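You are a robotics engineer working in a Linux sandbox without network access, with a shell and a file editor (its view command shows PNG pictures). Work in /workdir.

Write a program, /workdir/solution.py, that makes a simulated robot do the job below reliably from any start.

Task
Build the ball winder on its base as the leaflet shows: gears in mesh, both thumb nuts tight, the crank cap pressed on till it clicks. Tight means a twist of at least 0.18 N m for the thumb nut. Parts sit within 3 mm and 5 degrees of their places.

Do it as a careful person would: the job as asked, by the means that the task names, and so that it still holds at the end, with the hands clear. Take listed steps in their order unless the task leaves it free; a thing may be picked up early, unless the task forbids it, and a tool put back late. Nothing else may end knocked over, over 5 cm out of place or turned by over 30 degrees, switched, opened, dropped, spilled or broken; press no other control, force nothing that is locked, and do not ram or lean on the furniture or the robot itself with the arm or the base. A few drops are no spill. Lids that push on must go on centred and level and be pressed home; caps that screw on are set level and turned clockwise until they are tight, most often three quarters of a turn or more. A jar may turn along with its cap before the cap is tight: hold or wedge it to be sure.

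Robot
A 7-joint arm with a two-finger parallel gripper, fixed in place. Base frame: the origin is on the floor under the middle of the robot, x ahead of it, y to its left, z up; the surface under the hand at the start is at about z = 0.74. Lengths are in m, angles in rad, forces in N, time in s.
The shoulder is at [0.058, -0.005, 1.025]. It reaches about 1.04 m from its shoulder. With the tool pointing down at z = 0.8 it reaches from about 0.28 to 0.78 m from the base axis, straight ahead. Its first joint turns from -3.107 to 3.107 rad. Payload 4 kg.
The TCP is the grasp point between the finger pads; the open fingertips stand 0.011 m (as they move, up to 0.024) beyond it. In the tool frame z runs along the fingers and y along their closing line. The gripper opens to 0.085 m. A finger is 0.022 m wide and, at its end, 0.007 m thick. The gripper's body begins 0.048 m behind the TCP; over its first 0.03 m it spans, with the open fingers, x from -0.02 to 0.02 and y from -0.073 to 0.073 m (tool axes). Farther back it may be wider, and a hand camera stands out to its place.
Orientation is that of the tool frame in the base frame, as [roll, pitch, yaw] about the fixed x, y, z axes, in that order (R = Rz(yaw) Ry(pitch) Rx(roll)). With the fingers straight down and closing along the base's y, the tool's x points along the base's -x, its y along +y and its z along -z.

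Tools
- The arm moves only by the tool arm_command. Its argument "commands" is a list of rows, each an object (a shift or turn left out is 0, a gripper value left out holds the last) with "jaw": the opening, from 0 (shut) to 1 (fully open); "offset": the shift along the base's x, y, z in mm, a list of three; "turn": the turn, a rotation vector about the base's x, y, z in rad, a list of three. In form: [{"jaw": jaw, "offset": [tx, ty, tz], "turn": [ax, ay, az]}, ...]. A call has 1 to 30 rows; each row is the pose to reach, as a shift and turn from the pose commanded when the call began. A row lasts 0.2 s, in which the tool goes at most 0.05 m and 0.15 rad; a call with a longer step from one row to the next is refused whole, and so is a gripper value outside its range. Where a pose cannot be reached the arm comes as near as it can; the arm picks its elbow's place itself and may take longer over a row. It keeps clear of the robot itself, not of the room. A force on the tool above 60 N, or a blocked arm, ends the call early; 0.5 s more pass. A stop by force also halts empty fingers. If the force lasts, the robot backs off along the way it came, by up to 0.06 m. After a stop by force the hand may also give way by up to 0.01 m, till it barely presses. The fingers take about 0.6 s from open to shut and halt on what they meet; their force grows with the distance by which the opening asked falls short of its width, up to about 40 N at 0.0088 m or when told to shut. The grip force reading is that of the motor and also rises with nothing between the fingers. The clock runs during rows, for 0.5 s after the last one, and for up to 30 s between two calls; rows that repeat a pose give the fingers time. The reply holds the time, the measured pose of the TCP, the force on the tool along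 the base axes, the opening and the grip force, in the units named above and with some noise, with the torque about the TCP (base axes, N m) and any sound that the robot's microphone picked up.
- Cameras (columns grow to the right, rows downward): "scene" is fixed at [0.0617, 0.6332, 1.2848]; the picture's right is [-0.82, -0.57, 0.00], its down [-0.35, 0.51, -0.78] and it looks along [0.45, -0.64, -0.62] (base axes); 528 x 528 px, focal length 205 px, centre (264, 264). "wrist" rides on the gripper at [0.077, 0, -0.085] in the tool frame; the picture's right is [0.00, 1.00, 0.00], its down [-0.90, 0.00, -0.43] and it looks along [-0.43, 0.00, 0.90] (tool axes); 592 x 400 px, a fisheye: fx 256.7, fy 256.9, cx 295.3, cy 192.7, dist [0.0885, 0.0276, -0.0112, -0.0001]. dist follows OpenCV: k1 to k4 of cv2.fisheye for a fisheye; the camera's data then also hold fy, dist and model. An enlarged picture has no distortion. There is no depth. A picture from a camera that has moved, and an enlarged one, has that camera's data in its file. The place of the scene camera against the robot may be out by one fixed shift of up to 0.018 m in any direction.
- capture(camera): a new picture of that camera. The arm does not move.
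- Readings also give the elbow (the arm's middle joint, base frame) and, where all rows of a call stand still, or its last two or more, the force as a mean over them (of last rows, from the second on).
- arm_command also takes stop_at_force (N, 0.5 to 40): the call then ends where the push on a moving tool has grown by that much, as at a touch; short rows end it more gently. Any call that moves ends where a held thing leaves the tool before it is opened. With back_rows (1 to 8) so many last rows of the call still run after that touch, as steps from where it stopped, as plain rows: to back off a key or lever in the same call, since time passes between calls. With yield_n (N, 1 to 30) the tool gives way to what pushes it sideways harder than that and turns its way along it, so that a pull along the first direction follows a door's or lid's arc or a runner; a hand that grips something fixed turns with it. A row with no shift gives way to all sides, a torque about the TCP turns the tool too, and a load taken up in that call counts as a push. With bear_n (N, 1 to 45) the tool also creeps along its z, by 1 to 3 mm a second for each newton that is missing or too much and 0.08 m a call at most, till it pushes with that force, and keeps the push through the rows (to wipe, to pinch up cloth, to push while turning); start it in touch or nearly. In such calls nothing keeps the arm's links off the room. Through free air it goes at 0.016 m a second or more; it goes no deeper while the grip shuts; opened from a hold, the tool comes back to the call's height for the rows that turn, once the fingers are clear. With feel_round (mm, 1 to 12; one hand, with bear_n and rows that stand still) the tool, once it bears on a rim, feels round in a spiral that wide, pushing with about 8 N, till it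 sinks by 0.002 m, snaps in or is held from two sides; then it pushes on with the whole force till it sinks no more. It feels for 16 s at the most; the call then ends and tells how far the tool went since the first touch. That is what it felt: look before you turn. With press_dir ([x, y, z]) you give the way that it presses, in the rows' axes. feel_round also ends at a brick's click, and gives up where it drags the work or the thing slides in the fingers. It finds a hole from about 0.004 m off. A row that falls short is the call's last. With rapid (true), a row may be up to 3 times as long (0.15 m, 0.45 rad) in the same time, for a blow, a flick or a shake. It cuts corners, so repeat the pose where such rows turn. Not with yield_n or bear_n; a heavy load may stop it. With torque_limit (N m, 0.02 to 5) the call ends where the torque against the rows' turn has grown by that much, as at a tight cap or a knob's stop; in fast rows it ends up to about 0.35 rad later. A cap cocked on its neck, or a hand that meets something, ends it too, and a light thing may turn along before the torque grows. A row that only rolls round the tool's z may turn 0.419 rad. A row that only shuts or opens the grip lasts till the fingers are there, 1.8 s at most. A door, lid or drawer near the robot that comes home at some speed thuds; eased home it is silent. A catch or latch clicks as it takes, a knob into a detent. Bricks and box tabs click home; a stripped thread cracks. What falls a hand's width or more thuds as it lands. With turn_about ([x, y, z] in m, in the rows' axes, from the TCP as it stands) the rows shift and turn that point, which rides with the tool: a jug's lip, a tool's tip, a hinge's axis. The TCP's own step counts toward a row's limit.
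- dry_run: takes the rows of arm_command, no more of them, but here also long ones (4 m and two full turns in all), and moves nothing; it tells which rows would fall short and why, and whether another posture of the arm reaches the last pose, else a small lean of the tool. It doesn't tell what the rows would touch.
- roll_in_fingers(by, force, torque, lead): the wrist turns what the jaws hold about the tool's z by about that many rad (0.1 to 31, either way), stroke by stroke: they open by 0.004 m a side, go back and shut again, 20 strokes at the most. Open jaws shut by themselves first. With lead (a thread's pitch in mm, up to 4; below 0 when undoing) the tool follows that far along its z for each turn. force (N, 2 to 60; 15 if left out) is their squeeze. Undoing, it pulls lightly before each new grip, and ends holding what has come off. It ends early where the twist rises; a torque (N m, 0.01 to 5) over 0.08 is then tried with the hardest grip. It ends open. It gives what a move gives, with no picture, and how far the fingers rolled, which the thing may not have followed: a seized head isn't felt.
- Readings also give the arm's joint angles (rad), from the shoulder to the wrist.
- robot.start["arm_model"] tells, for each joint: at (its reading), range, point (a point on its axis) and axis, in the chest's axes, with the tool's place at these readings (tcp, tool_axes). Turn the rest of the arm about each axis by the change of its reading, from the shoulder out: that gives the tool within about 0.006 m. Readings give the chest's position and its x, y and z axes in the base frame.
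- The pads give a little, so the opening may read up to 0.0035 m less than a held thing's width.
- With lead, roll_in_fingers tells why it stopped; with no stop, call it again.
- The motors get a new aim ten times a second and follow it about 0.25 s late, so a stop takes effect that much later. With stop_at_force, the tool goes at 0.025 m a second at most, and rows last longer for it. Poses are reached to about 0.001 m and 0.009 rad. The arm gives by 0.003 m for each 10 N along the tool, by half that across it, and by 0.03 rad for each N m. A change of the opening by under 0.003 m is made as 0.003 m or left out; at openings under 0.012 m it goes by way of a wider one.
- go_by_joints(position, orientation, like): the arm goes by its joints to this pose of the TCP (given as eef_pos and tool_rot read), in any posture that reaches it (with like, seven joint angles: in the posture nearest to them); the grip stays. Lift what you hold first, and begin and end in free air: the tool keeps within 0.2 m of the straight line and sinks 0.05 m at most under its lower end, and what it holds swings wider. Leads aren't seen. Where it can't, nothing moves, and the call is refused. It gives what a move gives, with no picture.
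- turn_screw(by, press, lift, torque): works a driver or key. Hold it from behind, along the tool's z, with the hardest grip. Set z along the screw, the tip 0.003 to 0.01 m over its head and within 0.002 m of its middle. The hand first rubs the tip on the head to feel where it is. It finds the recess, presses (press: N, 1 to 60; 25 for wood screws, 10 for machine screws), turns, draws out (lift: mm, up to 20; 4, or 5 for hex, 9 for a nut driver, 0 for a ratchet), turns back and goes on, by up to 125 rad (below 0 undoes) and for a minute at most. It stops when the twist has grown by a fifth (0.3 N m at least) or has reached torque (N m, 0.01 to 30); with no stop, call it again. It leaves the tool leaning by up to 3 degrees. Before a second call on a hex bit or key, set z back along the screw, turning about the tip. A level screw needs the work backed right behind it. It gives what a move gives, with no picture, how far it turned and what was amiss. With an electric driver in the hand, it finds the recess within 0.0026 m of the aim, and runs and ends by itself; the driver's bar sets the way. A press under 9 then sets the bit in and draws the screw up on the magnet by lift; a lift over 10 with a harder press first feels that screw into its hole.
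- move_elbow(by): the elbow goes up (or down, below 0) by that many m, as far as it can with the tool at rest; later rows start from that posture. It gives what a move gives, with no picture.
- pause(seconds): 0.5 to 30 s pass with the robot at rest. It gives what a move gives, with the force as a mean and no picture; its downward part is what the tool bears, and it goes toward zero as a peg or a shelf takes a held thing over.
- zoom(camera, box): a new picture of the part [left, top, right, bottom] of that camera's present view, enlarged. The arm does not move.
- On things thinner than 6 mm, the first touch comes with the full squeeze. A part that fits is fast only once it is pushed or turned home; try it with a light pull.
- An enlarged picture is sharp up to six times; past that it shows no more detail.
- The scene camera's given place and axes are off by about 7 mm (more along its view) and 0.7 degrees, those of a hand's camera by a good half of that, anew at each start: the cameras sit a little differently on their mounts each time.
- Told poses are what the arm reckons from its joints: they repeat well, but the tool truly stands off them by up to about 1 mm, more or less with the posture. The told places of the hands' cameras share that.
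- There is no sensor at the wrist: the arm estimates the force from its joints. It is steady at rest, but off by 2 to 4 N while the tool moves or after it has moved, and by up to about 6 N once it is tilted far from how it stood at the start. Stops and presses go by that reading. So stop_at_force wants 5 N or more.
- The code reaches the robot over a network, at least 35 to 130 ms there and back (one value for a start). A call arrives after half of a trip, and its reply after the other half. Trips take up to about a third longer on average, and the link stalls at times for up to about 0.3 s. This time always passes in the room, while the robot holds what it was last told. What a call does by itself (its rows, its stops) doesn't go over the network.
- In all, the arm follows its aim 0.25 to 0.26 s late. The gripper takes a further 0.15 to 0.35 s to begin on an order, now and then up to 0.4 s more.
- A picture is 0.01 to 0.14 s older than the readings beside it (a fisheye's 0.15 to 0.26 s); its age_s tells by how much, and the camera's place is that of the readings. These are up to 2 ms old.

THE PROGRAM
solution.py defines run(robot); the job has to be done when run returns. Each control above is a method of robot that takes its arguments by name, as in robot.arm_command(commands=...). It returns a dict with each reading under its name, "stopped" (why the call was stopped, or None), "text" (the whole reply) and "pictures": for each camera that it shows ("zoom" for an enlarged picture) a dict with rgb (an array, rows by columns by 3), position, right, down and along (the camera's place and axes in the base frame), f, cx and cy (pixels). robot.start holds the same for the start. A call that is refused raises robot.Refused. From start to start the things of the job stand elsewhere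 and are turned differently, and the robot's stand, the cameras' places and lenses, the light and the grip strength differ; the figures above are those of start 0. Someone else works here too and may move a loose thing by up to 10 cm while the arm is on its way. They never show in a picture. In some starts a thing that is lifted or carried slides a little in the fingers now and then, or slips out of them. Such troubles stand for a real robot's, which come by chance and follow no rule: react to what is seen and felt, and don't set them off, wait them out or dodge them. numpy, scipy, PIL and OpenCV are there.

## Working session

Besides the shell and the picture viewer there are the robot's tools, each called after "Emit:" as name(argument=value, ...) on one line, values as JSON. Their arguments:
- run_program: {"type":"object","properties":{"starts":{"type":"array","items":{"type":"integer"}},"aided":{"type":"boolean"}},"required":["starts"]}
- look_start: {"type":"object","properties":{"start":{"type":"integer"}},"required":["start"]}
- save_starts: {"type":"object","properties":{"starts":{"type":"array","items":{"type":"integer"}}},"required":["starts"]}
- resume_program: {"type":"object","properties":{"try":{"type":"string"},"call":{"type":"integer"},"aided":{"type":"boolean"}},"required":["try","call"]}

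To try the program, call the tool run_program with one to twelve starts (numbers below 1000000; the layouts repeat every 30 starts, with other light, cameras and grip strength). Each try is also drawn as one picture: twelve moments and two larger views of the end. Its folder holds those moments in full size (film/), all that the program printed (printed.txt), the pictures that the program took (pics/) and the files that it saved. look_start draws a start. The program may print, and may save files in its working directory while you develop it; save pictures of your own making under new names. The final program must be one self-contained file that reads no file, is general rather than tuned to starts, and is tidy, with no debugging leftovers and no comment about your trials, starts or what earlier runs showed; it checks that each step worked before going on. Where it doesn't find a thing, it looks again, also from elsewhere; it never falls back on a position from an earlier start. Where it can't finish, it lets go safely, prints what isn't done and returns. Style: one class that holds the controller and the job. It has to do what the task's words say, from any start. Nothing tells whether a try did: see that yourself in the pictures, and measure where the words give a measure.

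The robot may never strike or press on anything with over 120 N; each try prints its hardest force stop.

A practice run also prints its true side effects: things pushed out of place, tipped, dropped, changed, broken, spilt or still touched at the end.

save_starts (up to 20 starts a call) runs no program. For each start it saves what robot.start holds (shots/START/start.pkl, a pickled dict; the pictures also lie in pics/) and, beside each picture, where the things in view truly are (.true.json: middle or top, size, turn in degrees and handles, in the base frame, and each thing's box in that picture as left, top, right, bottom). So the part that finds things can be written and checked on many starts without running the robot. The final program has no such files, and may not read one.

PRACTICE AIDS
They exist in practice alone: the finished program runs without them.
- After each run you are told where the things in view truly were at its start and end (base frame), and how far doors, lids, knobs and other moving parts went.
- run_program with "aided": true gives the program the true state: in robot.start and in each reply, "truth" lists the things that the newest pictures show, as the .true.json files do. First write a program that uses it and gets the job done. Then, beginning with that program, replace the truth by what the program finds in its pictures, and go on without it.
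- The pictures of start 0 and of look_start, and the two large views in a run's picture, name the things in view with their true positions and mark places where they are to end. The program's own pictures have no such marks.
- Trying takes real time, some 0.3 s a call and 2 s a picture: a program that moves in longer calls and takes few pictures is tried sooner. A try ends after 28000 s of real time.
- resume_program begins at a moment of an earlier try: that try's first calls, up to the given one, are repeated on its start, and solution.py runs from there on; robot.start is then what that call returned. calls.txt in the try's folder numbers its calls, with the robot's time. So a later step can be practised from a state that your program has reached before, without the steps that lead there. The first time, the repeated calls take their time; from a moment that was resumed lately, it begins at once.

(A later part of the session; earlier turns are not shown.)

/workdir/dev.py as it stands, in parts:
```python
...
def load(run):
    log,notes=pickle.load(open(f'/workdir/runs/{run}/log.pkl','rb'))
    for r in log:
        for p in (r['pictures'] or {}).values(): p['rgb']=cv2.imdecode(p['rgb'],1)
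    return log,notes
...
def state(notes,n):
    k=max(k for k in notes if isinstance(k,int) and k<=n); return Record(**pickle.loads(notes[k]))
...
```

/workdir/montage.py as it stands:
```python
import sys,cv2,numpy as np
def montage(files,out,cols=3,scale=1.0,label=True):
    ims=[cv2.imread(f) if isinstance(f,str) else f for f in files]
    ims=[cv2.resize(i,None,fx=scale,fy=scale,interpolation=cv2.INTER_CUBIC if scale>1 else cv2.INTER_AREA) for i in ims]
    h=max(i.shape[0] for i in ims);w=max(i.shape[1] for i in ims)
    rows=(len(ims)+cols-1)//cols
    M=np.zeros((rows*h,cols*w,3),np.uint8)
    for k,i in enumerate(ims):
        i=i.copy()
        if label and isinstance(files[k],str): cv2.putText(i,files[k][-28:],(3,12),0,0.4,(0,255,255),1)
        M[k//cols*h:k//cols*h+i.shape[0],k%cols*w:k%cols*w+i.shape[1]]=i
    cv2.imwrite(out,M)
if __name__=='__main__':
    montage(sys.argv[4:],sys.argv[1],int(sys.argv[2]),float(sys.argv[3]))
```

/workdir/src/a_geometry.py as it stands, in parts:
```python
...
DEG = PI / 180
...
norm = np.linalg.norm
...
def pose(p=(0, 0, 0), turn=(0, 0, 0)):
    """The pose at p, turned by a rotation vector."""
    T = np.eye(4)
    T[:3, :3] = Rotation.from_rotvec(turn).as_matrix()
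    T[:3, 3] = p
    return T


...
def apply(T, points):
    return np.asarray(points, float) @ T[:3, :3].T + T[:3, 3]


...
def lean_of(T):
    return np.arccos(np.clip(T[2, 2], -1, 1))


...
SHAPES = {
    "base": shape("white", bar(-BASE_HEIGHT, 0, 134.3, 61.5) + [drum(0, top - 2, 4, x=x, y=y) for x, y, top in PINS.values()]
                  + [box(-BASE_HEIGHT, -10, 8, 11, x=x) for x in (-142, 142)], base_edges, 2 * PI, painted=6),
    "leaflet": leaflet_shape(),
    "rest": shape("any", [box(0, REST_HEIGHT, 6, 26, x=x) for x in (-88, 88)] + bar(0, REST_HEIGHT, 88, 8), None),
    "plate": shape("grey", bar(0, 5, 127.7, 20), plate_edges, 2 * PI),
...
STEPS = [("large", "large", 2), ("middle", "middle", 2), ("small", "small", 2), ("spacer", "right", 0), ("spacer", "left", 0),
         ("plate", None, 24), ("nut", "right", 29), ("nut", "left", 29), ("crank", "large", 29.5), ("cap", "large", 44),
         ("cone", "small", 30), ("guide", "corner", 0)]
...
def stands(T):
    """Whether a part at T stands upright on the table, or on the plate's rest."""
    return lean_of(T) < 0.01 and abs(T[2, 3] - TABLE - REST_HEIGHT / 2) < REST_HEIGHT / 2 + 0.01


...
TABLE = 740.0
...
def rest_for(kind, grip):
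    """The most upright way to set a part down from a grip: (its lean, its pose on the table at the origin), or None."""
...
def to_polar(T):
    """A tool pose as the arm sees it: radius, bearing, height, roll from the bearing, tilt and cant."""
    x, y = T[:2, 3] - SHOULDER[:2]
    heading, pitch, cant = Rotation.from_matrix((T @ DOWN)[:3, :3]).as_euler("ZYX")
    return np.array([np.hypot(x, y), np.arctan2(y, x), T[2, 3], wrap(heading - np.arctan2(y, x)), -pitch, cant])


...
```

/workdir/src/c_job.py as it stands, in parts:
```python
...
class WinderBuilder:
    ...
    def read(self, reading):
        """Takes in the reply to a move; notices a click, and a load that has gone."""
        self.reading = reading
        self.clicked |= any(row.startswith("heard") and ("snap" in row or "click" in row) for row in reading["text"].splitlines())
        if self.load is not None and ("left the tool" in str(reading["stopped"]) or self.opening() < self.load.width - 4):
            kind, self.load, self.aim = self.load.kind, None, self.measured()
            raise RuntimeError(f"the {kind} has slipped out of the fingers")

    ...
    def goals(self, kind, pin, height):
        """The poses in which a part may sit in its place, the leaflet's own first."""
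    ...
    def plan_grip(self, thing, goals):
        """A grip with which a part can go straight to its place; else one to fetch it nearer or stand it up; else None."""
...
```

```bash
cd /workdir && sed -n 346,675p src/c_job.py; cat src/z_dev.py src/y_drop.py
```

```text
                return plan
        rests = ((cost, grip, width, rest_for(kind, grip)) for cost, grip, width in self.grips(thing, HOLDS[kind], FETCHING))
        return self.best_grip(thing, [(cost + 4 * rest[0] / DEG, grip, width) for cost, grip, width, rest in rests if rest])

    # ------------------------------------------------------------ taking and putting

    def approach(self, kind, goals):
        """Brings the hand over a loose part of this kind, and measures the part."""
        surveys = 0
        for _ in range(9):
            options = [t for t in self.loose if t.kind == kind or t.kind in alike(kind) and not t.sure]
            if not options:
                if surveys == 3:
                    break
                self.survey(surveys)
                surveys += 1
                continue
            thing = min(options, key=lambda t: (t.kind != kind, stands(t.pose), to_polar(t.pose)[0]))
            plan = self.plan_grip(thing, goals) if stands(thing.pose) else None
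            if plan:
                self.travel(thing.pose @ plan.grip, FULL_OPENING)
            else:
                self.hover(apply(thing.pose, SHAPES[thing.kind].middle))
            self.note(self.capture())
            for seen in [t for t in self.loose if t.kind in alike(kind) and norm((t.pose - thing.pose)[:2, 3]) < 25][:1]:
                apart = stands(seen.pose) and not any(overlap(seen, t) for t in self.fixed if SHAPES[t.kind].solids)
                if (apart and self.examine(seen) or self.measure(seen)) and seen.kind == kind:
                    return seen
        raise RuntimeError(f"no {kind} was found")

    def take(self, thing, plan):
        kind, form, target = thing.kind, SHAPES[thing.kind], thing.pose @ plan.grip
        say('take', kind, to_polar(target) / [1, DEG, 1, DEG, DEG, DEG], plan.opening, plan.direct, round(plan.cost))
        ready = backed(target, np.clip(apply(thing.pose, form.skin)[:, 2].max() + 40 - target[2, 3], 30, 80))
        self.travel(ready, plan.opening)
        self.glide(ready, settle=0)
        if not self.follow([target], stop_at_force=8):
            raise RuntimeError(f"the fingers met something at the {kind}")
        self.set_jaws(0)
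        say('width', self.opening(), self.reading['grip_force'])
        if not -5 < self.opening() - plan.width < 3:
            raise RuntimeError(f"the fingers did not close on the {kind}")
        load = Record(kind=kind, hold=inv(plan.grip), share=1.0, width=self.opening(), direct=plan.direct,
                      turns=bool(form.period) and plan.width > 6)
        if stands(thing.pose):
            view = self.zoom_under(kind, thing.pose)
            prior = upright(thing.pose[:3, 3], yaw_of(view.tool @ load.hold))
            load.share, T = locate(view, form, turned(prior, np.arange(-6, 6.1) * DEG if load.turns else [0]),
                                   grid(0.2, (2.5, 0, 0), (0, 2.5, 0)), [1, 1, 0.3, 0, 0, 0.05 * load.turns], self.blockers(view, prior, []))
            load.hold = inv(view.tool) @ T
            say('held', round(load.share, 2), load.hold[:3, 3], 'planned', inv(plan.grip)[:3, 3], 'turn', turn_between(inv(plan.grip), load.hold) / DEG)
            if load.share < 0.35:
                raise RuntimeError(f"the {kind} is not between the fingers")
            self.taken_from.append(thing.pose[:2, 3])
        self.forget(thing)
        self.load = load
        if kind == "plate" and stands(thing.pose) and thing.pose[2, 3] > TABLE + 1:
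            self.fixed.append(Record(kind="rest", pose=thing.pose @ pose((0, 0, -REST_HEIGHT))))

    def check_load(self):
        """Looks at the part in the hand and corrects how it is held. One that has slid far has to be gripped anew."""
        load, form = self.load, SHAPES[self.load.kind]
        view = self.zoom_under(load.kind, self.aim @ load.hold)
        prior, axes, spin = view.tool @ load.hold, view.tool[:3, :3], 0.02 * load.turns
        blockers = self.blockers(view, prior, [])
        poses = [prior @ upright((0, 0, 0), a * DEG) for a in (np.arange(-4.5, 5, 1.5) if load.turns else [0])]
        share, T = locate(view, form, poses, grid(0.2, 0.4 * axes[:, 0]), [0.5, 0.5, 0, 0, 0, spin], blockers)
        say('load', round(load.share, 2), round(share, 2), axes.T @ (T - prior)[:3, 3], round(turn_between(prior, T)[2] / DEG, 1))
        if share < load.share - 0.08:
            pads = apply(view.tool, (0, 0, fingertip(load.width) - 8))
            drops = np.arange(0, max(fingertip(load.width) - apply(load.hold, form.skin)[:, 2].min(), 1), 12)
            poses = [pose(pads, axes[:, 1] * a) @ pose(axes[:, 2] * drop - pads) @ T for a in np.arange(-16, 17, 2) * DEG for drop in drops]
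            _, slid = search_edges(view, form, poses, grid(0.4, 6 * axes[:, 0], 7 * axes[:, 2]), blockers)
            slid_share, slid = fit_edges(view, form, slid, np.array([2, 0.5, 3, 0.01, 0.05, spin]), blockers, axes)
            say('  slid?', round(slid_share, 2), axes.T @ (slid - prior)[:3, 3], axes.T @ turn_between(prior, slid) / DEG)
            if slid_share > share + 0.1:
                T, load.share = slid, slid_share
        load.hold = inv(view.tool) @ T
        if norm((T - prior)[:3, 3]) > 12 and load.kind != "plate" and load.direct:
            load.direct = False
            raise RuntimeError(f"the {load.kind} has slid in the fingers")
        return view

    def sight_winder(self, view, kind, T):
        """How far the winder seems shifted in a view past a part at T: the arm's reckoning errs with its posture."""
        marks = joined([t for t in self.fixed if t.kind in ("base", "plate")])
        blockers = self.blockers(view, T, self.fixed + self.loose) + [(SHAPES[kind].solids, T, 1)]
        share, seen = locate(view, marks, [pose()], grid(0.2, (2.5, 0, 0), (0, 2.5, 0)), [1, 1, 0, 0, 0, 0], blockers)
        say('sight', round(share, 2), seen[:3, 3])
        return seen[:3, 3] * (share > 0.45)

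    def foot_height(self):
        return (self.measured() @ self.load.hold)[2, 3]

    def bring_over(self, goal, clearance):
        """Holds the load square over a goal, clearance above it."""
        load, above = self.load, nudged(goal, clearance * UP)
        if norm((self.aim @ load.hold - above)[:2, 3]) > 8 or norm(turn_between(self.aim @ load.hold, above)) > 0.3:
            self.travel(nudged(above, 12 * UP) @ inv(load.hold))
        if (above - self.aim @ load.hold)[2, 3] > 3:
            self.rise((above - self.aim @ load.hold)[2, 3])
        for _ in range(4):
            view = self.check_load()
            wanted = nudged(above, self.sight_winder(view, load.kind, view.tool @ load.hold)) @ inv(load.hold)
            shift, turn = (wanted - view.tool)[:3, 3], turn_between(view.tool, wanted)
            say('align', shift, turn * 1000)
            if norm(shift[:2]) < 0.3 and abs(shift[2]) < 2 and norm(turn) < 0.006:
                break
            self.go([nudged(self.aim, shift, turn)], step=20)
            if norm(shift[:2]) < 1 and abs(shift[2]) < 5 and norm(turn) < 0.012:
                break

    def lower(self, level, force=8):
        """Lowers the load until its foot is at level or it meets something. Tells how much is left."""
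        start = self.aim
        self.shift((level - 1.2 - self.foot_height()) * UP, stop_at_force=force, step=1.6, settle=0)
        self.aim = nudged(start, (self.aim - start)[2, 3] * UP)
        left = self.foot_height() - level
        say('lower', round(left, 1), self.reading['wrist_force'], (self.reading['stopped'] or '')[:30])
        return left

    def let_go(self, rise):
        self.load = None
        self.set_jaws(self.opening() + 11)
        self.rise(rise)

    def free_spot(self, rest):
        """The rest pose of the load, moved to bare table between the places where things stood."""
        things, spots, grip = self.fixed + self.loose, [], inv(self.load.hold)
        points = np.vstack([apply(t.pose, SHAPES[t.kind].skin[::4])[:, :2] for t in things])
        sides = ConvexHull(np.vstack([points, *self.taken_from])).equations
        lying = lean_of(rest) > 1
        for radius, bearing in product(range(400, 691, 20), to_polar(self.base)[1] + np.arange(-50, 51, 2) * DEG):
            p = from_polar(radius, bearing, 0, 0)[:3, 3]
            room = min(norm(points - p[:2], axis=1).min(), -(sides @ (*p[:2], 1)).max() + 45, 85)
            if room > 50:
                spots.append((room - 0.06 * norm((p - self.aim[:3, 3])[:2]) - 0.3 * lying * abs(radius - 450), p))
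        for _, p in sorted(spots, key=lambda s: -s[0]):
            options = turned(nudged(rest, p), np.arange(24) * PI / 12)
            if self.load.kind == "crank" and not lying:
                options = [T for T in options if abs(to_polar(T @ grip_pose(HOLDS["crank"][0], PI))[3]) < 2]
            cost, spot = self.best_goal(grip, self.load.width, options, things)
            if cost < np.inf:
                return spot
        raise RuntimeError(f"there is no room to put the {self.load.kind} down")

    def put_down(self):
        """Sets the load on the table, on its foot if the grip allows that."""
        kind = self.load.kind
        lean, rest = rest_for(kind, inv(self.load.hold)) or (0, pose((0, 0, TABLE)))
        spot = self.free_spot(rest)
        say('put down', kind, round(lean / DEG), to_polar(spot @ inv(self.load.hold)) / [1, DEG, 1, DEG, DEG, DEG])
        self.bring_over(spot, 20)
        self.lower(spot[2, 3], 6)
        self.let_go(SHAPES[kind].height + 10)
        self.loose.append(loose_part(kind, spot if lean > 1 else upright((*spot[:2, 3], TABLE), yaw_of(spot)), 1.0, True))

    def feel_round(self, radius, swing=0.0):
        """Presses the load lightly on what stopped it, circling and turning to and fro, so that it can drop over an edge."""
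        part, grip = self.aim @ self.load.hold, inv(self.load.hold)
        spiral = [nudged(part, (radius * t * np.cos(5 * PI * t), radius * t * np.sin(5 * PI * t), -1.5), (0, 0, swing * np.sin(4 * PI * t)))
                  for t in np.linspace(0, 1, 27) ** 0.7]
        self.follow([T @ grip for T in spiral + [nudged(part, -1.5 * UP)]], settle=0)

    def twist(self, angle):
        """Lifts the load a little and turns it about its own axis."""
        part = self.aim @ self.load.hold
        self.go([nudged(self.aim, 2.5 * UP), nudged(part, 2.5 * UP, (0, 0, angle)) @ inv(self.load.hold)], settle=1)

    def seat(self, goal, entry):
        """Lowers the load onto its pin; entry is how far above the goal it meets the pin."""
        kind = self.load.kind
        self.bring_over(goal, entry + 4)
        for attempt in range(20 if kind == "cone" else 12):
            left = self.lower(goal[2, 3], 6 if attempt < 2 else 10)
            if left < 1.5:
                return
            if kind == "cone" and left < 16 and attempt % 2:
                self.twist(22 * DEG * (1 if attempt < 10 else -1))
            elif kind == "cone" and left < 16:
                self.feel_round(0.8, 10 * DEG)
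            elif kind == "crank" and left < 16:
                self.twist((-1) ** attempt * (attempt + 1) * 7 * DEG)
            elif kind in AXLES and left < 10:
                self.twist((-1) ** attempt * (attempt + 1) * 0.4 * PI / SHAPES[kind].teeth)
            elif attempt % 2 == 0:
                self.feel_round(1.2 + 0.2 * min(attempt, 10))
            else:
                self.bring_over(goal, left + 4)
        raise RuntimeError(f"the {kind} does not go home")

    def spin(self, angle, step=0.4, **options):
        """Rolls the tool about its own axis, clockwise from above if below zero. Tells whether it got to the end."""
        axis, count = -self.aim[:3, 2], int(abs(angle) / step) + 1
        rows = [{"turn": (axis * angle * min(k / count, 1)).tolist()} for k in range(1, count + 3)]
        self.read(self.robot.arm_command(commands=rows, **options))
        self.aim = self.measured() if self.reading["stopped"] else nudged(self.aim, turn=axis * angle)
        return not self.reading["stopped"]

    def free_arc(self, T, opening):
        """The rolls between which the hand at T can turn without touching anything."""
        figures, things = to_polar(T), self.fixed + self.loose
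        ends = []
        for sense in (-1, 1):
            roll = figures[3]
            while sense * roll < 100 * DEG and self.gaps(from_polar(*figures[:3], roll + sense * 0.1), opening, things).min() > 2:
                roll += sense * 0.1
            ends.append(roll)
        return ends

    def screw_down(self, goal):
        """Turns the nut down its stud, stroke by stroke, till it is tight."""
        opening, (radius, bearing) = self.load.width + 8, to_polar(self.aim)[:2]
        height = goal[2, 3] + 4 + fingertip(self.load.width)
        last, first = self.free_arc(from_polar(radius, bearing, height, self.polar()[3]), opening)
        if first - last < 0.5:
            raise RuntimeError("there is no room to turn the nut")
        firm = float(np.clip(0.0125 * self.reading["grip_force"], 0.26, 0.45))
        wound, self.load = 0.0, None
        self.shift(-0.8 * UP)
        while wound < 1.6 * 2 * PI * THREAD_LENGTH / THREAD_PITCH:
            start = self.polar()[3]
            seated = not self.spin(last - start, torque_limit=min(firm - 0.02, 0.3))
            wound += start - self.polar()[3]
            say('stroke', round(wound, 1), self.reading['wrist_force'], self.reading['moment'], self.reading['stopped'])
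            self.set_jaws(opening)
            self.spin((max(self.polar()[3], min(first, last + 1.4)) if seated else first) - self.polar()[3])
            self.go([from_polar(radius, bearing, height, self.polar()[3])], settle=0)
            self.set_jaws(0)
            if seated and not self.spin(max(last - self.polar()[3], -1.4), step=0.1, torque_limit=firm):
                say('tight', firm, self.reading['moment'], self.reading['stopped'])
                if "torque" in self.reading["stopped"]:
                    return
        raise RuntimeError("the nut does not get tight")

    def press_cap(self):
        """Presses the cap on harder and harder, till it clicks."""
        start = self.aim
        for depth in (6, 9, 12):
            self.follow([nudged(start, -depth * UP)], stop_at_force=35, step=1.6)
            say('press', self.reading['wrist_force'], self.clicked)
            self.follow([nudged(start, -0.5 * UP)])
            if self.clicked:
                return
        raise RuntimeError("the cap does not click")

    def confirm(self, kind, goal):
        """Looks whether a part that was let go sits in its place. Gives its pose."""
        view, form = self.zoom_under(kind, goal), SHAPES[kind]
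        seat = nudged(goal, self.sight_winder(view, kind, goal))
        turns = np.arange(-7, 7.1) * DEG if form.period else [0]
        share, T = locate(view, form, turned(seat, turns), grid(0.4, (0, 0, 10), (0.4, 0, 0), (0, 0.4, 0)),
                          [0.3, 0.3, 1, 0.003, 0.003, 0.05], self.blockers(view, goal, self.fixed))
        say('confirm', kind, round(share, 2), (T - seat)[:3, 3], round(turn_between(goal, T)[2] / DEG, 1))
        if share < GOOD_SHARE[kind] - 0.1 or abs(T[2, 3] - seat[2, 3]) > 2.5:
            self.loose.append(loose_part(kind, goal, 1.0, True))
            raise RuntimeError(f"the {kind} does not seem to sit in its place")
        return upright(goal[:3, 3] + (T - seat)[:3, 3] * (1, 1, 0), yaw_of(T))

    def fit_part(self, kind, pin, height):
        """One step of the leaflet. Gives the pose in which the part sits."""
        goals = self.goals(kind, pin, height)
        for _ in range(5):
            thing = self.approach(kind, goals)
            started = on_pin(thing, goals[0])
            if started and kind not in ("nut", "cap") and abs(thing.pose[2, 3] - goals[0][2, 3]) < 2.5:
                self.forget(thing)
                return upright(goals[0][:3, 3], yaw_of(thing.pose))
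            if started:
                thing.pose = upright((*goals[0][:2, 3], max(thing.pose[2, 3], goals[0][2, 3] + 1)), yaw_of(thing.pose))
            plan = self.plan_grip(thing, goals)
            if plan is None:
                raise RuntimeError(f"there is no room to grip the {kind}")
            self.take(thing, plan)
            if plan.direct:
                break
            self.put_down()
        else:
            raise RuntimeError(f"the {kind} could not be set up for mounting")
        _, goal = self.best_goal(inv(self.load.hold), self.load.width, goals, self.fixed + self.loose)
        say('goal', to_polar(goal @ inv(self.load.hold)) / [1, DEG, 1, DEG, DEG, DEG])
        entry, hold = PINS[pin or "large"][2] - height, self.load.hold
        loose = {"nut": THREAD_LENGTH, "cap": 1.0}.get(kind, 0)
        if not (started and loose):
            self.clicked = False
            self.seat(nudged(goal, loose * UP), entry - loose)
        if kind == "nut":
            self.screw_down(goal)
        elif kind == "cap":
            self.press_cap()
        goal = upright(goal[:3, 3], yaw_of(self.aim @ hold))
        self.let_go(max(goal[2, 3] + SHAPES[kind].height + 40 - self.aim[2, 3], entry + 15))
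        return self.confirm(kind, goal)

    def recover(self):
        """Gets the hand empty and clear after a step went wrong, and looks at what is under it."""
        if self.load is not None:
            self.put_down()
        self.set_jaws(self.opening() + 8)
        self.rise(max(TABLE + 190 - self.aim[2, 3], 0))
        self.hover(self.aim[:3, 3])
        self.straighten_elbow()
        self.note(self.capture())
        say('recovered', [(t.kind, t.pose[:2, 3].round().tolist(), round(t.score, 2)) for t in self.loose])

    def build(self):
        if self.base is None:
            self.find_base()
            self.find_leaflet()
            self.survey()
        for kind, pin, height in STEPS[len(self.mounted):]:
            say('==', kind, pin, height)
            for attempt in range(5):
                try:
                    if attempt:
                        self.recover()
                    self.mounted[kind, pin] = Record(kind=kind, pose=self.fit_part(kind, pin, height))
                    self.fixed.append(self.mounted[kind, pin])
                    break
                except (RuntimeError, self.robot.Refused) as trouble:
                    say('TROUBLE', trouble)
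                    if 'was found' in str(trouble):
                        raise
            else:
                raise RuntimeError('gave up')
        self.rise(60)


def run(robot):
    WinderBuilder(robot).build()


import pickle as _pickle, time as _time, traceback as _tb
np.set_printoptions(precision=2, suppress=True, linewidth=200)
_run = run
NOTES = {}


def say(*a):
    print(f'[{TAP.n}]', *[round(x, 3) if isinstance(x, float) else x for x in a], file=_OUT, flush=True)
    import sys
    me = sys._getframe(1).f_locals.get('self') or sys._getframe(1).f_globals.get('self')
    if me is not None:
        NOTES.update(mount=me.mount, base=me.base)
        NOTES[TAP.n] = _pickle.dumps({k: v for k, v in vars(me).items() if k not in ('robot', 'reading')} | {'reading': {k: v for k, v in me.reading.items() if k != 'pictures'}})


_OUT = open('say.txt', 'w')


class _Tap:
    def __init__(s, robot):
        s._r, s.start, s.Refused, s.log, s.n = robot, robot.start, robot.Refused, [], 0
        s.last = robot.start

    def __getattr__(s, name):
        def call(**kw):
            r = getattr(s._r, name)(**kw)
            s.n += 1
            if 'eef_pos' in r: s.last = r
            rec = {k: v for k, v in r.items() if k != 'pictures'}
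            rec.update(name=name, kw=kw, n=s.n, opening=1000 * s.last['gripper_width'], pictures=r.get('pictures'))
            s.log.append(rec)
            return r
        return call


def run(robot):
    tap = _Tap(robot)
    globals()['TAP'] = tap
    t0 = _time.process_time()
    try:
        if 'RESUME' in globals():
            import base64
            w = WinderBuilder.__new__(WinderBuilder)
            vars(w).update(_pickle.loads(base64.b64decode(RESUME)), robot=tap)
            tap.last = w.reading
            exec(RESUME_CODE, globals() | {'self': w})
        else:
            _run(tap)
    except SystemExit:
        pass
    except Exception:
        print(_tb.format_exc(), file=_OUT, flush=True); print(_tb.format_exc().strip().split('\n')[-1][:150])
    print('cpu', round(_time.process_time() - t0), 'calls', tap.n, 'time', tap.last.get('time'))
    for rec in tap.log:
        for p in (rec['pictures'] or {}).values():
            p['rgb'] = cv2.imencode('.png', p['rgb'])[1]
    _pickle.dump((tap.log, globals().get('NOTES')), open('log.pkl', 'wb'))


_travel = WinderBuilder.travel
_dropped = set()


def _drop_travel(self, target, opening=None):
    load = self.load
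    if load is not None and load.direct and len(self.mounted) not in _dropped:
        _dropped.add(len(self.mounted))
        rng = np.random.default_rng([int(abs(self.robot.start['eef_pos'][0]) * 1e4), len(self.mounted), DROP_SEED])
        if rng.random() < DROP_P.get(load.kind, DROP_P['*']):
            a, b = self.polar(), to_polar(target)
            gap = norm((self.aim - target)[:2, 3])
            c = a + (b - a) * max(1 - rng.uniform(*DROP_AT) / gap, 0.1)
            if load.kind != 'plate':
                c[4] += rng.uniform(-.4, .4); c[5] += rng.uniform(-.2, .2)
            _travel(self, from_polar(*c))
            self.rise(rng.uniform(1, 15))
            say('DROP', load.kind, apply(inv(self.base), self.aim[:3, 3]))
            self.load = None
            self.set_jaws(load.width + 20)
            raise RuntimeError('dropped on purpose')
    return _travel(self, target, opening)


WinderBuilder.travel = _drop_travel
```

```bash
cd /workdir && cat dev.py brief.py t_any.py /tmp/c1.py /tmp/g2.py mkres.py; ls runs | tail -30
```

```text
import pickle,json,glob,os,time
exec(open('/workdir/src/a_geometry.py').read()+open('/workdir/src/b_vision.py').read())
from montage import montage
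say=lambda *a: print(*a)
np.set_printoptions(precision=2,suppress=True,linewidth=200)
TRUE={'large gear':'large','middle gear':'middle','small gear':'small','bridge plate':'plate','spacer':'spacer','crank':'crank','winding cone':'cone','yarn guide':'guide','thumb nut':'nut','crank cap':'cap','leaflet':'leaflet'}
def bgr(v): return cv2.cvtColor(v.rgb.astype(np.uint8),cv2.COLOR_RGB2BGR)
def truth(s):
    T={}
    for c in('scene','wrist'):
        for x in json.load(open(f'/workdir/shots/{s}/pics/000_{c}.true.json'))['things']:
            if x['name'] in TRUE: T[(TRUE[x['name']],tuple(x['centre']))]=x
    return [(k[0],np.array(k[1])*1000,x['yaw']) for k,x in T.items()]
def load(run):
    log,notes=pickle.load(open(f'/workdir/runs/{run}/log.pkl','rb'))
    for r in log:
        for p in (r['pictures'] or {}).values(): p['rgb']=cv2.imdecode(p['rgb'],1)
    return log,notes
def vw(r,mount): return make_view(list(r['pictures'].values())[0],mount,r['opening'])
def truths(log):
    T={}
    for r in log:
        t=r.get('truth') or []
        if isinstance(t,dict): t=[x for v in t.values() if isinstance(v,list) for x in v]
        for x in t:
            if x['name'] in TRUE: T[(TRUE[x['name']],tuple(x['centre']))]=x
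    return [(k[0],np.array(k[1])*1000,x['yaw']) for k,x in T.items()]
def draw(im,v,kind,T,col=(0,255,255),blockers=[]):
    e=visible_edges(v,SHAPES[kind] if isinstance(kind,str) else kind,T,blockers)
    for p in project(v,apply(T,e[:,:3])): cv2.circle(im,(int(p[0]*8+0.5),int(p[1]*8+0.5)),4,col,-1,shift=3)
    return im
def state(notes,n):
    k=max(k for k in notes if isinstance(k,int) and k<=n); return Record(**pickle.loads(notes[k]))
def blockers_of(v,T,things):
    near=[t for t in things if SHAPES[t.kind].solids and norm(t.pose[:2,3]-T[:2,3])<160]
    return [(finger_solids(v.opening)+PALM,v.tool,0.8)]+[(SHAPES[t.kind].solids,t.pose,-0.3) for t in near]
def show(run,calls,cols=4,scale=0.6,gain=1.0):
    log,n=load(run); ims=[]
    for c in calls:
        v=vw(log[c-1],n['mount']); im=np.clip(bgr(v)*gain,0,255).astype(np.uint8); s=state(n,c)
        if s.load is not None: draw(im,v,s.load.kind,v.tool@s.load.hold,blockers=blockers_of(v,v.tool,[]))
        cv2.putText(im,str(c),(4,24),0,0.8,(0,255,255),2); ims.append(im)
    montage(ims,'/tmp/m.png',cols,scale)
PAL={'table':(60,110,60),'white':(255,255,255),'grey':(200,140,120),'black':(0,0,0),'red':(0,0,255),'yellow':(0,230,255),'blue':(255,0,0),'green':(0,255,0)}
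def classes(v):
    c=sort_colours(v); im=np.full(v.rgb.shape,(160,60,160),np.uint8)
    for k,col in PAL.items(): im[c[k]]=col
    return im
import sys,re,glob
from dev import *
for d in sorted(glob.glob(f'/workdir/runs/{sys.argv[1]}*')):
    run=d.split('/')[-1]; log,n=load(run); print('#####',run)
    lines=open(d+'/say.txt').read().split('\n'); step=''; hot=False
    for l in lines:
        m=re.match(r'\[(\d+)\] (\S+) (.*)',l)
        if not m:
            if re.match(r'\w*Error',l): print(l[:150])
            continue
        c,w=int(m.group(1)),m.group(2)
        if w=='==': step=m.group(3); hot=False
        if w in('TROUBLE','DROP','measured'): 
            if not hot: print('--',step)
            hot=True
        if hot and w in ('TROUBLE','DROP','measured','put','take','confirm','map') and 'on purpose' not in l:
            l=re.sub(r'\s+',' ',re.sub(r'(\d)\.\d*(?=[\s\]])',r'\1',l)) if w in('take','put','DROP') else re.sub(r'\s+',' ',l)
            if w=='map': l=f'[{c}] survey'
            if w=='measured':
                k=m.group(3).split()[0]; p=np.array(re.search(r'\[([-\d\. ]+)\]',m.group(3)).group(1).split(),float)
                tr=[t for r in log[max(c-5,0):c] for t in (r.get('truth') or []) if TRUE.get(t['name']) in alike(k)]
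                if tr:
                    t=min(tr,key=lambda t:norm(np.array(t['centre'][:2])*1000-p[:2])); l+=f" TRUE {TRUE[t['name']]} {[round(x*1000) for x in t['centre']]} {t['tilt']}"
            print(l[:140])
    print('last step',step)
from dev import *
import re,sys
def cases(run):
    log,n=load(run); txt=open(f'/workdir/runs/{run}/say.txt').read()
    for m in re.finditer(r'\[(\d+)\] measure (\w+) \[(.*?)\]',txt):
        c=int(m.group(1)); kind=m.group(2); point=np.array(m.group(3).split(),float)
        zs=[r for r in log[:c] if r['name']=='zoom'][-3:]
        s=state(n,c-1); s2=state(n,c)
        th=min([t for t in s.loose+s2.loose if t.kind in alike(kind)]+[Record(kind=kind,pose=pose())],key=lambda t:norm(apply(t.pose,SHAPES[t.kind].middle)[:2]-point[:2]))
        known=s2.fixed+[t for t in s2.loose if not(t.kind in alike(kind) and norm(apply(t.pose,SHAPES[t.kind].middle)[:2]-point[:2])<1)]
        tr=[t for r in zs for t in (r.get('truth') or []) if TRUE.get(t['name']) in alike(kind)]
        tr=min(tr,key=lambda t:norm(np.array(t['centre'][:2])*1000-point[:2])) if tr else None
        yield c,kind,point,[vw(r,n['mount']) for r in zs],known,tr
if __name__=='__main__':
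    ims=[]
    for a in sys.argv[1:]:
        run,*cs=a.split(':')
        for c,kind,point,views,known,tr in cases(run):
            if cs and str(c) not in cs: continue
            t0=time.time(); sc,T,k=max(((*fit_anyhow(views,k,point,known),k) for k in alike(kind)),key=lambda f:f[0])
            print(run,c,k,round(sc,2),apply(T,(0,0,SHAPES[k].height/2)),round(lean_of(T)/DEG),'TRUE',tr and (tr['name'],tr['centre'],tr['tilt'],tr['yaw'],tr['foot_top_z']),round(time.time()-t0,1))
            for v in views[:3]:
                im=np.clip(bgr(v)*1.5,0,255).astype(np.uint8)
                w=clues(v,sort_colours(v),k,known)
                cv2.drawContours(im,cv2.findContours((w>0).astype(np.uint8),cv2.RETR_LIST,cv2.CHAIN_APPROX_NONE)[0],-1,(255,0,255),1)
                cv2.drawContours(im,cv2.findContours(stencil(v,SHAPES[k].hulls,T).astype(np.uint8),cv2.RETR_LIST,cv2.CHAIN_APPROX_NONE)[0],-1,(0,255,255),1)
                cv2.putText(im,f'{run[-7:]} {c}',(4,24),0,0.8,(0,255,255),2)
                ims.append(im)
    montage(ims,'/tmp/m.png',6 if len(ims)>6 else 3,0.42 if len(ims)>6 else 0.7)
from dev import *
import sys
log,n=load(sys.argv[1])
for r in log[int(sys.argv[2])-1:int(sys.argv[3])]:
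    if r['name']=='arm_command':
        c=r['kw']['commands']; print(r['n'],len(c),np.round(c[-1].get('offset',0),1),np.round(c[-1]['turn'],2),r['eef_pos'],r['wrist_force'],r['joint angles'],(r['stopped'] or '')[:40],[l[:150] for l in r['text'].split('\n') if not l.startswith(('time','eef','tool_rot','wrist_f','moment','grip','joint ang','elbow','chest','stopped','mean'))])
from dev import *
exec(open('/workdir/src/c_job.py').read())
say=lambda *a: print(*a)
log,n=load('023_start6')
def W(c):
    s=state(n,c); w=WinderBuilder.__new__(WinderBuilder); vars(w).update(vars(s)); return w
import re
txt=open('/workdir/runs/023_start6/say.txt').read()
for m in re.finditer(r'\[(\d+)\] == (\w+) (\w+) (\d+)',txt):
    w=W(int(m.group(1))); kind,pin=m.group(2),m.group(3); pin=None if pin=='None' else pin
    if kind=='guide' or 1:
        h=[x for x in STEPS if x[:2]==(kind,pin)][0][2]
        for th in [t for t in w.loose if t.kind==kind]:
            t0=time.time(); p=w.plan_grip(th,w.goals(kind,pin,h)); t1=time.time()
            w.go=lambda path,*a,**k: print('   path',len(path),np.round([T[2,3]-TABLE for T in path]).astype(int).tolist())
            print(kind,round(t1-t0,1),round(p.cost),p.direct,p.opening,to_polar(th.pose@p.grip)/[1,DEG,1,DEG,DEG,DEG])
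            if p.direct:
                w.aim=th.pose@p.grip; w.load=Record(kind=kind,hold=inv(p.grip),width=p.width); w.reading['gripper_width']=p.width/1000; w.forget(th)
                g=w.best_goal(p.grip,p.width,w.goals(kind,pin,h),w.fixed+w.loose)[1]
                w.travel(nudged(g,(PINS[pin or 'large'][2]-h+20)*UP)@p.grip); w.load=None
import sys,pickle,base64,os
run,n=sys.argv[1],int(sys.argv[2]); code=sys.stdin.read() if len(sys.argv)>3 else 'self.build()'
os.system('/workdir/mk.sh')
notes=pickle.load(open(f'/workdir/runs/{run}/log.pkl','rb'))[1]
open('/workdir/solution.py','a').write(f"RESUME={base64.b64encode(notes[n])!r}\nRESUME_CODE={code!r}\n")
010_start8
010_start9
011_start0
012_start0
013_start0
014_start0
015_start0
016_start0
017_start0
018_start0
019_start0
020_start0
021_start0
022_start0
023_start1
023_start2
023_start3
023_start4
023_start5
023_start6
023_start7
023_start8
024_start2
024_start3
024_start5
024_start7
025_start2
025_start3
025_start4
025_start7
```

```bash
cd /workdir && python /tmp/c1.py 025_start3 196 202 | cut -c1-330; echo; python /tmp/c1.py 025_start3 292 300 | cut -c1-330; grep -n -E '^\[(19[0-9]|20[0-2]|29[0-9])\]' runs/025_start3/say.txt | cut -c1-170 | head -50
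```

```text
196 3 [0. 0. 0.] [0. 0. 0.] [0.6464, 0.2093, 0.7897] [-7.8, -2.0, 1.6] [0.473, 1.309, -0.079, 0.475, 0.375, 1.695, 0.848]  ["joints allow a turn about the tool's z of: [4.014, -2.269]"]
197 25 [-11.5 125.9   7.8] [ 1.2  -0.92 -0.71] [0.6391, 0.334, 0.7969] [-0.1, -2.1, 1.3] [0.262, 1.014, -0.37, 1.983, -0.145, -0.862, 0.391]  ["joints allow a turn about the tool's z of: [5.411, -5.411]"]
199 10 [  0.8  19.2 -14.4] [-0.3  -0.18 -1.06] [0.6398, 0.3527, 0.7819] [0.3, -1.2, 0.9] [0.883, 1.405, -0.265, 0.935, -1.66, -1.538, 1.103]  ["joints allow a turn about the tool's z of: [4.189, -1.92]"]
201 10 [13.   6.1 -5.1] [-0.29 -0.17 -1.05] [0.6416, 0.3536, 0.7816] [1.3, -2.7, -0.1] [0.969, 1.78, -0.208, 0.037, -1.716, -1.817, 1.56]  ['out of reach, approached as far as the arm can: row 3 (row 3: joint 4 at its end (1 is at the shoulder); short by 0.003 m and 0.157 rad)', "joints allow a turn about the tool's z of: [4.538
202 17 [-14.5  -1.1  15.1] [0.36 0.25 1.44] [0.6275, 0.3526, 0.7959] [-0.2, -1.3, -0.1] [0.173, 1.04, -0.452, 1.974, -0.005, -0.805, 0.454]  ["joints allow a turn about the tool's z of: [5.411, -5.236]"]

293 3 [ 0.4 -0.1 -0.4] [0. 0. 0.] [0.6353, -0.0134, 0.8352] [0.1, -1.1, -0.8] [-0.311, 0.904, -0.574, 1.292, -2.639, -1.089, 1.78]  ["joints allow a turn about the tool's z of: [5.061, -1.571]"]
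294 30 [  0.    0.  -47.4] [0. 0. 0.] [0.6352, -0.0134, 0.7892] [0.6, -1.3, 0.6] [-0.305, 0.969, -0.559, 1.328, -2.595, -0.997, 1.749]  ["joints allow a turn about the tool's z of: [5.061, -1.571]"]
295 3 [0. 0. 0.] [0. 0. 0.] [0.6354, -0.0133, 0.7883] [0.8, -1.4, -0.7] [-0.305, 0.969, -0.557, 1.328, -2.595, -0.995, 1.749]  ["joints allow a turn about the tool's z of: [5.061, -1.571]"]
296 5 [ 0.  0. 58.] [0. 0. 0.] [0.6349, -0.0135, 0.8465] [-0.1, -1.5, 0.2] [-0.316, 0.89, -0.583, 1.281, -2.651, -1.11, 1.792]  ["joints allow a turn about the tool's z of: [5.061, -1.571]"]
298 22 [ 273.5 -122.7  104.3] [-0.21 -0.79  1.49] [0.8616, -0.1082, 0.9169] [0.6, -0.9, -0.4] [-0.571, 1.415, -1.74, 0.852, -1.539, -1.21, 3.067]  ['out of reach, approached as far as the arm can: row 17 (row 17: joint 7 at its end (1 is at the shoulder); short by 0.009 m and 0.035 rad)', "joints allow a turn about the tool's z 
299 3 [0. 0. 0.] [0. 0. 0.] [0.8616, -0.108, 0.9174] [0.5, -1.0, -0.4] [-0.571, 1.414, -1.737, 0.852, -1.539, -1.21, 3.067]  ["joints allow a turn about the tool's z of: [6.109, 0.0]"]
300 3 [ 0.   0.  13.1] [0. 0. 0.] [0.8606, -0.1087, 0.9256] [0.1, -1.2, 0.9] [-0.564, 1.426, -1.806, 0.846, -1.48, -1.255, 3.06]  ['out of reach, approached as far as the arm can: row 1 (row 1: joint 7 at its end (1 is at the shoulder); short by 0.005 m and 0.0 rad)', "joints allow a turn about the tool's z of: [6.109, 0.0]"]
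136:[192] measure small [647.27 207.12 762.52]
137:[192]   fit 0.69 [0.65 0.61 0.75] [649.06 209.5  770.38] 102 79
138:[192]   fit 0.66 [0.4  0.5  0.51] [649.09 210.03 770.84] 107 79
139:[192]   fit 0.64 [0.34 0.28 0.33] [650.65 211.71 774.48] 128 84
140:[192]   fit 0.64 [0.31 0.29 0.47] [650.66 211.48 774.46] 127 84
141:[192]   fit 0.63 [0.37 0.35 0.28] [649.04 210.23 771.08] 86 78
142:[192] measured small 0.68 [645.08 189.86 774.73] 102 7
143:[192] take small [625.34  19.43 788.94  59.85 -25.24   3.19] 45 False 227
144:[196] width 34.4 23.2
145:[196] put down small 18 [667.72  30.01 764.75  -0.01  59.    -0.  ]
146:[198] load 1.0 0.32 [ 0.   -0.25  0.01] 61.0
147:[198]   slid? 0.38 [ 3.3  -0.39  1.02] [ 60.41  13.17 -21.67]
148:[198] sight 0.0 [0. 0. 0.]
149:[198] align [  0.78  19.17 -14.37] [ -303.41  -176.56 -1062.23]
150:[200] load 1.0 0.28 [ 0.09 -0.23  0.06] 60.1
151:[200]   slid? 0.32 [-1.42 -0.15 -0.63] [ 59.64  12.26 -21.88]
152:[200] sight 0.72 [-3.06 -0.56  0.  ]
153:[200] align [13.03  6.1  -5.13] [ -289.82  -174.27 -1051.41]
154:[201] TROUBLE the arm stopped on its way: None
155:[201] put down small 18 [667.74  31.87 764.7    5.81  58.93  -0.13]
228:[290] load 0.88 0.8 [ 0.   -0.01 -0.  ] -0.0
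229:[290]   slid? 0.84 [-0.44 -0.04  0.26] [ 0.11 -0.68  0.  ]
230:[290] sight 0.77 [-0.87  0.1  -0.  ]
231:[290] align [ -1.1    0.45 -11.98] [ 1.67 -0.8  -4.66]
232:[292] load 0.88 0.84 [-0.02  0.01  0.  ] -0.0
233:[292] sight 0.81 [-0.83  0.06  0.  ]
234:[292] align [ 0.35 -0.12 -0.4 ] [1.96 0.54 4.37]
235:[294] lower 0.2 [0.6, -1.3, 0.6] 
236:[297] sight 0.91 [-0.82 -0.01 -0.  ]
237:[297] confirm spacer 0.8 [ 0.36  0.11 -0.01] 0.0
238:[297] == spacer left 0
239:[298] TROUBLE the arm stopped on its way: None
```

```bash
cd /workdir && cat slips.py; grep -h -B0 -E 'TROUBLE' runs/02[345]*/say.txt | sed 's/^\[[0-9]*\] //' | sort | uniq -c | sort -rn | head -30; grep -E 'slipped|slid in' runs/02[345]*/say.txt
```

```text
from dev import *
import sys
for run in sys.argv[1:]:
    log,n=load(run)
    for i,r in enumerate(log):
        if r.get('stopped') and 'left the tool' in r['stopped']:
            s=state(n,r['n']-1)
            if s.load is None: continue
            kind=s.load.kind
            prev=[q for q in log[:i] if 'eef_pos' in q]
            shut=[q for q in prev if q['name']=='arm_command' and q['kw']['commands'][0].get('jaw')==0][-1]
            row=int(r['stopped'].split('row ')[1].split(':')[0])
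            offs=[np.round(c['offset']).astype(int).tolist() for c in r['kw']['commands'][max(row-3,0):row]]
            p=np.array(r['eef_pos'])*1000
            seen=None
            for q in log[i:i+12]:
                t=[x for x in (q.get('truth') or []) if TRUE.get(x['name'])==kind]
                if t and q['pictures']:
                    t=min(t,key=lambda x:norm(np.array(x['centre'][:2])*1000-p[:2])); seen=(t['centre'],t['tilt']); break
            print(run,r['n'],kind,'t',r['time'],'since grip',round(r['time']-shut['time'],1),'row',row,offs,'tcp',p.round(),'grip',prev[-1]['grip_force'],[l for l in r['text'].split('\n') if 'heard' in l],'->',seen)
     54 --
     11 TROUBLE dropped on purpose
      9 TROUBLE the arm stopped on its way: None
      8 TROUBLE the spacer could not be set up for mounting
      4 TROUBLE there is no room to grip the plate
      4 TROUBLE the nut could not be set up for mounting
      3 TROUBLE there is no room to turn the nut
      3 TROUBLE the arm stopped on its way: stopped in row 13: the held thing left the tool; the commanded pose is now the measured one
      2 TROUBLE the fingers met something at the spacer
      2 TROUBLE the fingers did not close on the middle
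      2 TROUBLE the arm stopped on its way: stopped in row 9: the held thing left the tool; the commanded pose is now the measured one
      1 TROUBLE the nut has slipped out of the fingers
      1 TROUBLE the nut does not get tight
      1 TROUBLE the large has slipped out of the fingers
      1 TROUBLE the fingers did not close on the nut
      1 TROUBLE the cone does not go home
      1 TROUBLE the arm stopped on its way: stopped in row 5: the held thing left the tool; the commanded pose is now the measured one
      1 TROUBLE no spacer was found
      1 TROUBLE no nut was found
      1 TROUBLE no crank was found
runs/024_start2/say.txt:[252] TROUBLE the nut has slipped out of the fingers
runs/025_start2/say.txt:[79] TROUBLE the large has slipped out of the fingers
```

```bash
cd /workdir && python slips.py $(ls runs | grep -E '^02[345]') 2>&1 | cut -c1-260; grep -H -E 'slid\?' runs/02[345]*/say.txt | awk '{print}' | sed 's/runs.//; s/.say.txt//' | python -c "
import sys,re
import numpy as np
for l in sys.stdin:
    a=re.findall(r'\[([-\d\. ]+)\]',l)
    p=np.array(a[1].split(),float); r=np.array(a[2].split(),float)
    if np.abs(p).max()>1.5 or np.abs(r).max()>3: print(l.strip()[:120])
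" | head -40
```

```text
023_start1 254 nut t 509.4 since grip 2.8 row 9 [[-48, 19, 130], [-73, 29, 130], [-73, 29, 130]] tcp [ 682. -219.  898.] grip 34.9 ['heard: thud'] -> ([0.719, -0.229, 0.747], 0)
023_start1 370 crank t 763.0 since grip 3.5 row 13 [[69, 124, 130], [78, 147, 130], [85, 171, 130]] tcp [611. -14. 897.] grip 34.7 ['heard: thud'] -> ([0.644, -0.046, 0.753], 90)
023_start2 172 nut t 316.1 since grip 1.7 row 5 [[0, 0, 98], [0, 0, 130], [0, 0, 130]] tcp [ 229. -583.  898.] grip 20.4 [] -> ([0.326, -0.534, 0.747], 180)
023_start3 221 nut t 401.0 since grip 12.2 row 4 [[0, 0, 53], [0, 0, 80], [0, 0, 80]] tcp [640. -13. 892.] grip 22.7 [] -> None
023_start4 101 spacer t 185.1 since grip 2.6 row 9 [[9, 63, 130], [10, 94, 130], [11, 125, 130]] tcp [ 607. -282.  900.] grip 29.7 ['heard: thud'] -> ([0.644, -0.318, 0.752], 0)
023_start5 430 cone t 844.9 since grip 63.3 row 11 [[-47, -15, 0], [-52, -16, 0], [-52, -16, 0]] tcp [ 447. -101.  943.] grip 29.3 ['heard: thud'] -> None
023_start8 44 large t 84.0 since grip 3.3 row 13 [[63, -178, 130], [67, -208, 130], [70, -238, 130]] tcp [582. 206. 905.] grip 44.5 [] -> ([0.384, 0.354, 0.76], 0)
023_start8 74 middle t 142.7 since grip 3.5 row 13 [[-23, -71, 75], [-23, -71, 47], [-23, -71, 20]] tcp [525. 495. 818.] grip 45.6 [] -> ([0.47, 0.519, 0.75], 0)
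024_start2 252 nut t 527.7 since grip 2.0 row 5 [[0, 0, 30], [18, 8, 30], [36, 16, 30]] tcp [ 278. -601.  799.] grip 20.8 [] -> ([0.223, -0.64, 0.747], 180)
025_start2 79 large t 166.6 since grip 2.3 row 5 [[0, 0, 29], [0, -17, 31], [0, -33, 51]] tcp [ 540. -160.  810.] grip 21.0 [] -> ([0.541, -0.139, 0.76], 0)
025_start2:[64]   slid? 0.87 [-0.08 -0.05 -0.63] [-12.89  -0.51 -53.62]
025_start2:[111]   slid? 0.62 [1.87 0.   1.34] [-0.08  1.32 -3.2 ]
025_start2:[223]   slid? 0.95 [ 0.21  0.06 -1.68] [-0.01  4.18 -0.  ]
025_start2:[243]   slid? 0.96 [ 1.09 -0.06 -1.8 ] [-0.    3.79 -0.  ]
025_start2:[284]   slid? 0.97 [ 0.52 -0.11 -0.49] [-0.01  3.75 -0.  ]
025_start2:[328]   slid? 0.93 [ 0.02 -0.04  0.75] [-0.02  4.36 -0.  ]
025_start2:[347]   slid? 0.96 [ 0.78  0.11 -0.91] [-0.01  3.85 -0.  ]
025_start2:[410]   slid? 0.92 [ 0.62 -0.21 -0.93] [0.01 3.43 0.  ]
025_start2:[429]   slid? 0.93 [-0.46  0.09  0.74] [0.01 4.9  0.  ]
025_start2:[489]   slid? 0.95 [ 0.54 -0.11 -1.66] [0.   3.47 0.  ]
025_start2:[532]   slid? 0.86 [-0.27  0.23  0.94] [-0.03  4.17 -0.  ]
025_start2:[552]   slid? 0.95 [ 0.67 -0.08 -0.46] [-0.    3.63 -0.  ]
025_start2:[571]   slid? 0.95 [ 0.51  0.04 -0.73] [0.   5.12 0.  ]
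025_start2:[615]   slid? 0.95 [-1.63 -0.14  1.39] [-0.02  3.27 -0.  ]
025_start2:[635]   slid? 0.92 [ 0.36 -0.01  1.02] [0.02 3.2  0.  ]
025_start3:[138]   slid? 0.8 [0.4  0.29 0.03] [ 4.83  0.67 -0.04]
025_start3:[198]   slid? 0.38 [ 3.3  -0.39  1.02] [ 60.41  13.17 -21.67]
025_start3:[200]   slid? 0.32 [-1.42 -0.15 -0.63] [ 59.64  12.26 -21.88]
025_start3:[203]   slid? 0.44 [-0.62 -0.62  6.47] [ 56.03  14.82 -21.38]
025_start3:[205]   slid? 0.44 [ 1.09 -0.09 -1.39] [-3.58 15.79  2.99]
025_start3:[207]   slid? 0.4 [-0.63  0.12 -1.28] [ 3.49 15.94 -2.76]
025_start4:[200]   slid? 0.92 [-1.29  0.24  1.68] [0.01 3.94 0.  ]
025_start4:[428]   slid? 0.89 [-1.34  0.24  1.36] [0.01 3.08 0.  ]
025_start4:[468]   slid? 0.88 [ 0.14  0.17 -0.82] [0.  3.9 0. ]
025_start4:[513]   slid? 0.95 [-0.09  0.32 -0.52] [-0.01  4.16 -0.  ]
025_start4:[533]   slid? 0.92 [-0.02  0.16 -1.38] [0.   3.74 0.  ]
025_start4:[552]   slid? 0.99 [-0.02  0.27 -0.59] [-0.    3.63 -0.  ]
025_start7:[62]   slid? 0.9 [1.04 0.22 0.51] [ -2.97   1.12 -12.99]
025_start7:[252]   slid? 0.51 [-0.53  0.29  0.97] [4.48 3.81 0.01]
025_start7:[254]   slid? 0.6 [-0.31  0.07  0.44] [-4.51  1.32  0.22]
025_start7:[273]   slid? 0.58 [0.41 0.13 0.07] [-4.51  0.25  0.72]
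025_start7:[317]   slid? 0.52 [0.18 0.34 0.82] [3.01 5.53 0.36]
025_start7:[369]   slid? 0.61 [ 0.24  0.3  -0.42] [4.46 1.52 0.21]
025_start7:[393]   slid? 0.64 [ 0.77  0.33 -0.73] [2.97 3.14 0.5 ]
025_start7:[414]   slid? 0.65 [0.43 0.41 1.02] [1.45 3.03 0.49]
025_start7:[435]   slid? 0.62 [ 1.04  0.23 -0.94] [-4.54  1.13  0.38]
025_start7:[460]   slid? 0.62 [ 0.5   0.27 -0.78] [4.44 1.27 0.34]
025_start7:[486]   slid? 0.52 [-0.57  0.04  0.69] [4.42 2.76 0.14]
025_start7:[506]   slid? 0.7 [0.79 0.34 0.44] [-4.53  0.92 -0.06]
025_start7:[508]   slid? 0.66 [-0.02  0.05  0.03] [4.48 0.94 0.55]
```

```bash
cd /workdir && cat > /tmp/g3.py <<'E'
from dev import *
exec(open('/workdir/src/c_job.py').read())
say=lambda *a: print(*a)
import re,sys
def W(n,c):
    s=state(n,c); w=WinderBuilder.__new__(WinderBuilder); vars(w).update(vars(s)); return w
for run in sys.argv[1:]:
    log,n=load(run)
    txt=open(f'/workdir/runs/{run}/say.txt').read()
    ms=[m for m in re.finditer(r'\[(\d+)\] take (\w+) (.*) False',txt)]
    seen={}
    for m in ms:
        kind=m.group(2)
        seen[kind]=seen.get(kind,0)+1
        if seen[kind]>3: continue
        w=W(n,int(m.group(1)))
        step=[x for x in STEPS if x[:2] not in w.mounted][0]
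        th=min([t for t in w.loose if t.kind==kind],key=lambda t:(stands(t.pose),-t.measured,))
        t0=time.time(); p=w.plan_grip(th,w.goals(*step)); t1=time.time()
        r=rest_for(kind,p.grip) if p else None
        print(run,m.group(1),kind,'lean',round(lean_of(th.pose)/DEG),'low',round(apply(th.pose,SHAPES[kind].skin)[:,2].min()-TABLE,1),'r',round(norm(th.pose[:2,3]-(60,0))),'t',round(t1-t0,1),p and (round(p.cost),p.direct,p.opening,(to_polar(th.pose@p.grip)/[1,DEG,1,DEG,DEG,DEG]).round().tolist(),round(r[0]/DEG)))
E
python /tmp/g3.py 025_start2 025_start3 025_start4 025_start7 2>&1 | cut -c1-200
```

```text
025_start2 58 large lean 26 low 16.6 r 577 t 2.0 (41, False, 36, [570.0, -45.0, 807.0, 54.0, 12.0, -0.0], 0)
025_start2 198 spacer lean 90 low -0.2 r 561 t 2.0 (411, False, 30, [555.0, -62.0, 770.0, -55.0, -1.0, -3.0], 90)
025_start2 217 spacer lean 87 low -0.3 r 480 t 1.1 (433, False, 30, [466.0, -24.0, 770.0, -7.0, 3.0, 6.0], 90)
025_start2 237 spacer lean 86 low -0.7 r 478 t 1.1 (431, False, 30, [466.0, -24.0, 770.0, -7.0, 2.0, -6.0], 90)
025_start3 58 large lean 13 low -0.4 r 506 t 1.5 (6, False, 36, [502.0, 20.0, 783.0, -25.0, -1.0, 1.0], 0)
025_start3 110 middle lean 141 low 16.5 r 551 t 5.7 (659, False, 60, [557.0, 11.0, 787.0, -48.0, -29.0, 2.0], 140)
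025_start3 132 middle lean 143 low 0.8 r 460 t 3.5 (280, False, 60, [474.0, 23.0, 772.0, 12.0, -45.0, -14.0], 40)
025_start3 192 small lean 102 low 16.4 r 615 t 2.5 (227, False, 45, [625.0, 19.0, 789.0, 60.0, -25.0, 3.0], 18)
025_start4 173 spacer lean 93 low -0.7 r 639 t 1.0 (427, False, 30, [649.0, 7.0, 770.0, -1.0, 5.0, 4.0], 90)
025_start4 194 spacer lean 94 low -0.7 r 441 t 1.3 (440, False, 30, [454.0, -39.0, 770.0, -7.0, -3.0, 7.0], 90)
025_start4 213 spacer lean 88 low -0.6 r 465 t 1.0 (404, False, 30, [454.0, -38.0, 770.0, -4.0, -3.0, 1.0], 90)
025_start7 56 large lean 16 low 15.7 r 617 t 1.5 (8, False, 36, [617.0, 18.0, 800.0, 87.0, 2.0, 0.0], 0)
025_start7 89 middle lean 0 low -0.0 r 860 t 2.5 (36, False, 30, [857.0, 37.0, 776.0, 2.0, 28.0, 0.0], 0)
025_start7 222 nut lean 76 low 16.5 r 558 t 2.2 (475, False, 38, [559.0, -3.0, 784.0, -4.0, -15.0, 9.0], 90)
025_start7 246 nut lean 88 low 0.4 r 460 t 0.9 (407, False, 38, [451.0, -14.0, 773.0, 1.0, -3.0, -7.0], 90)
025_start7 267 nut lean 88 low 0.2 r 459 t 1.0 (375, False, 38, [450.0, -14.0, 770.0, -0.0, -3.0, 1.0], 90)
```

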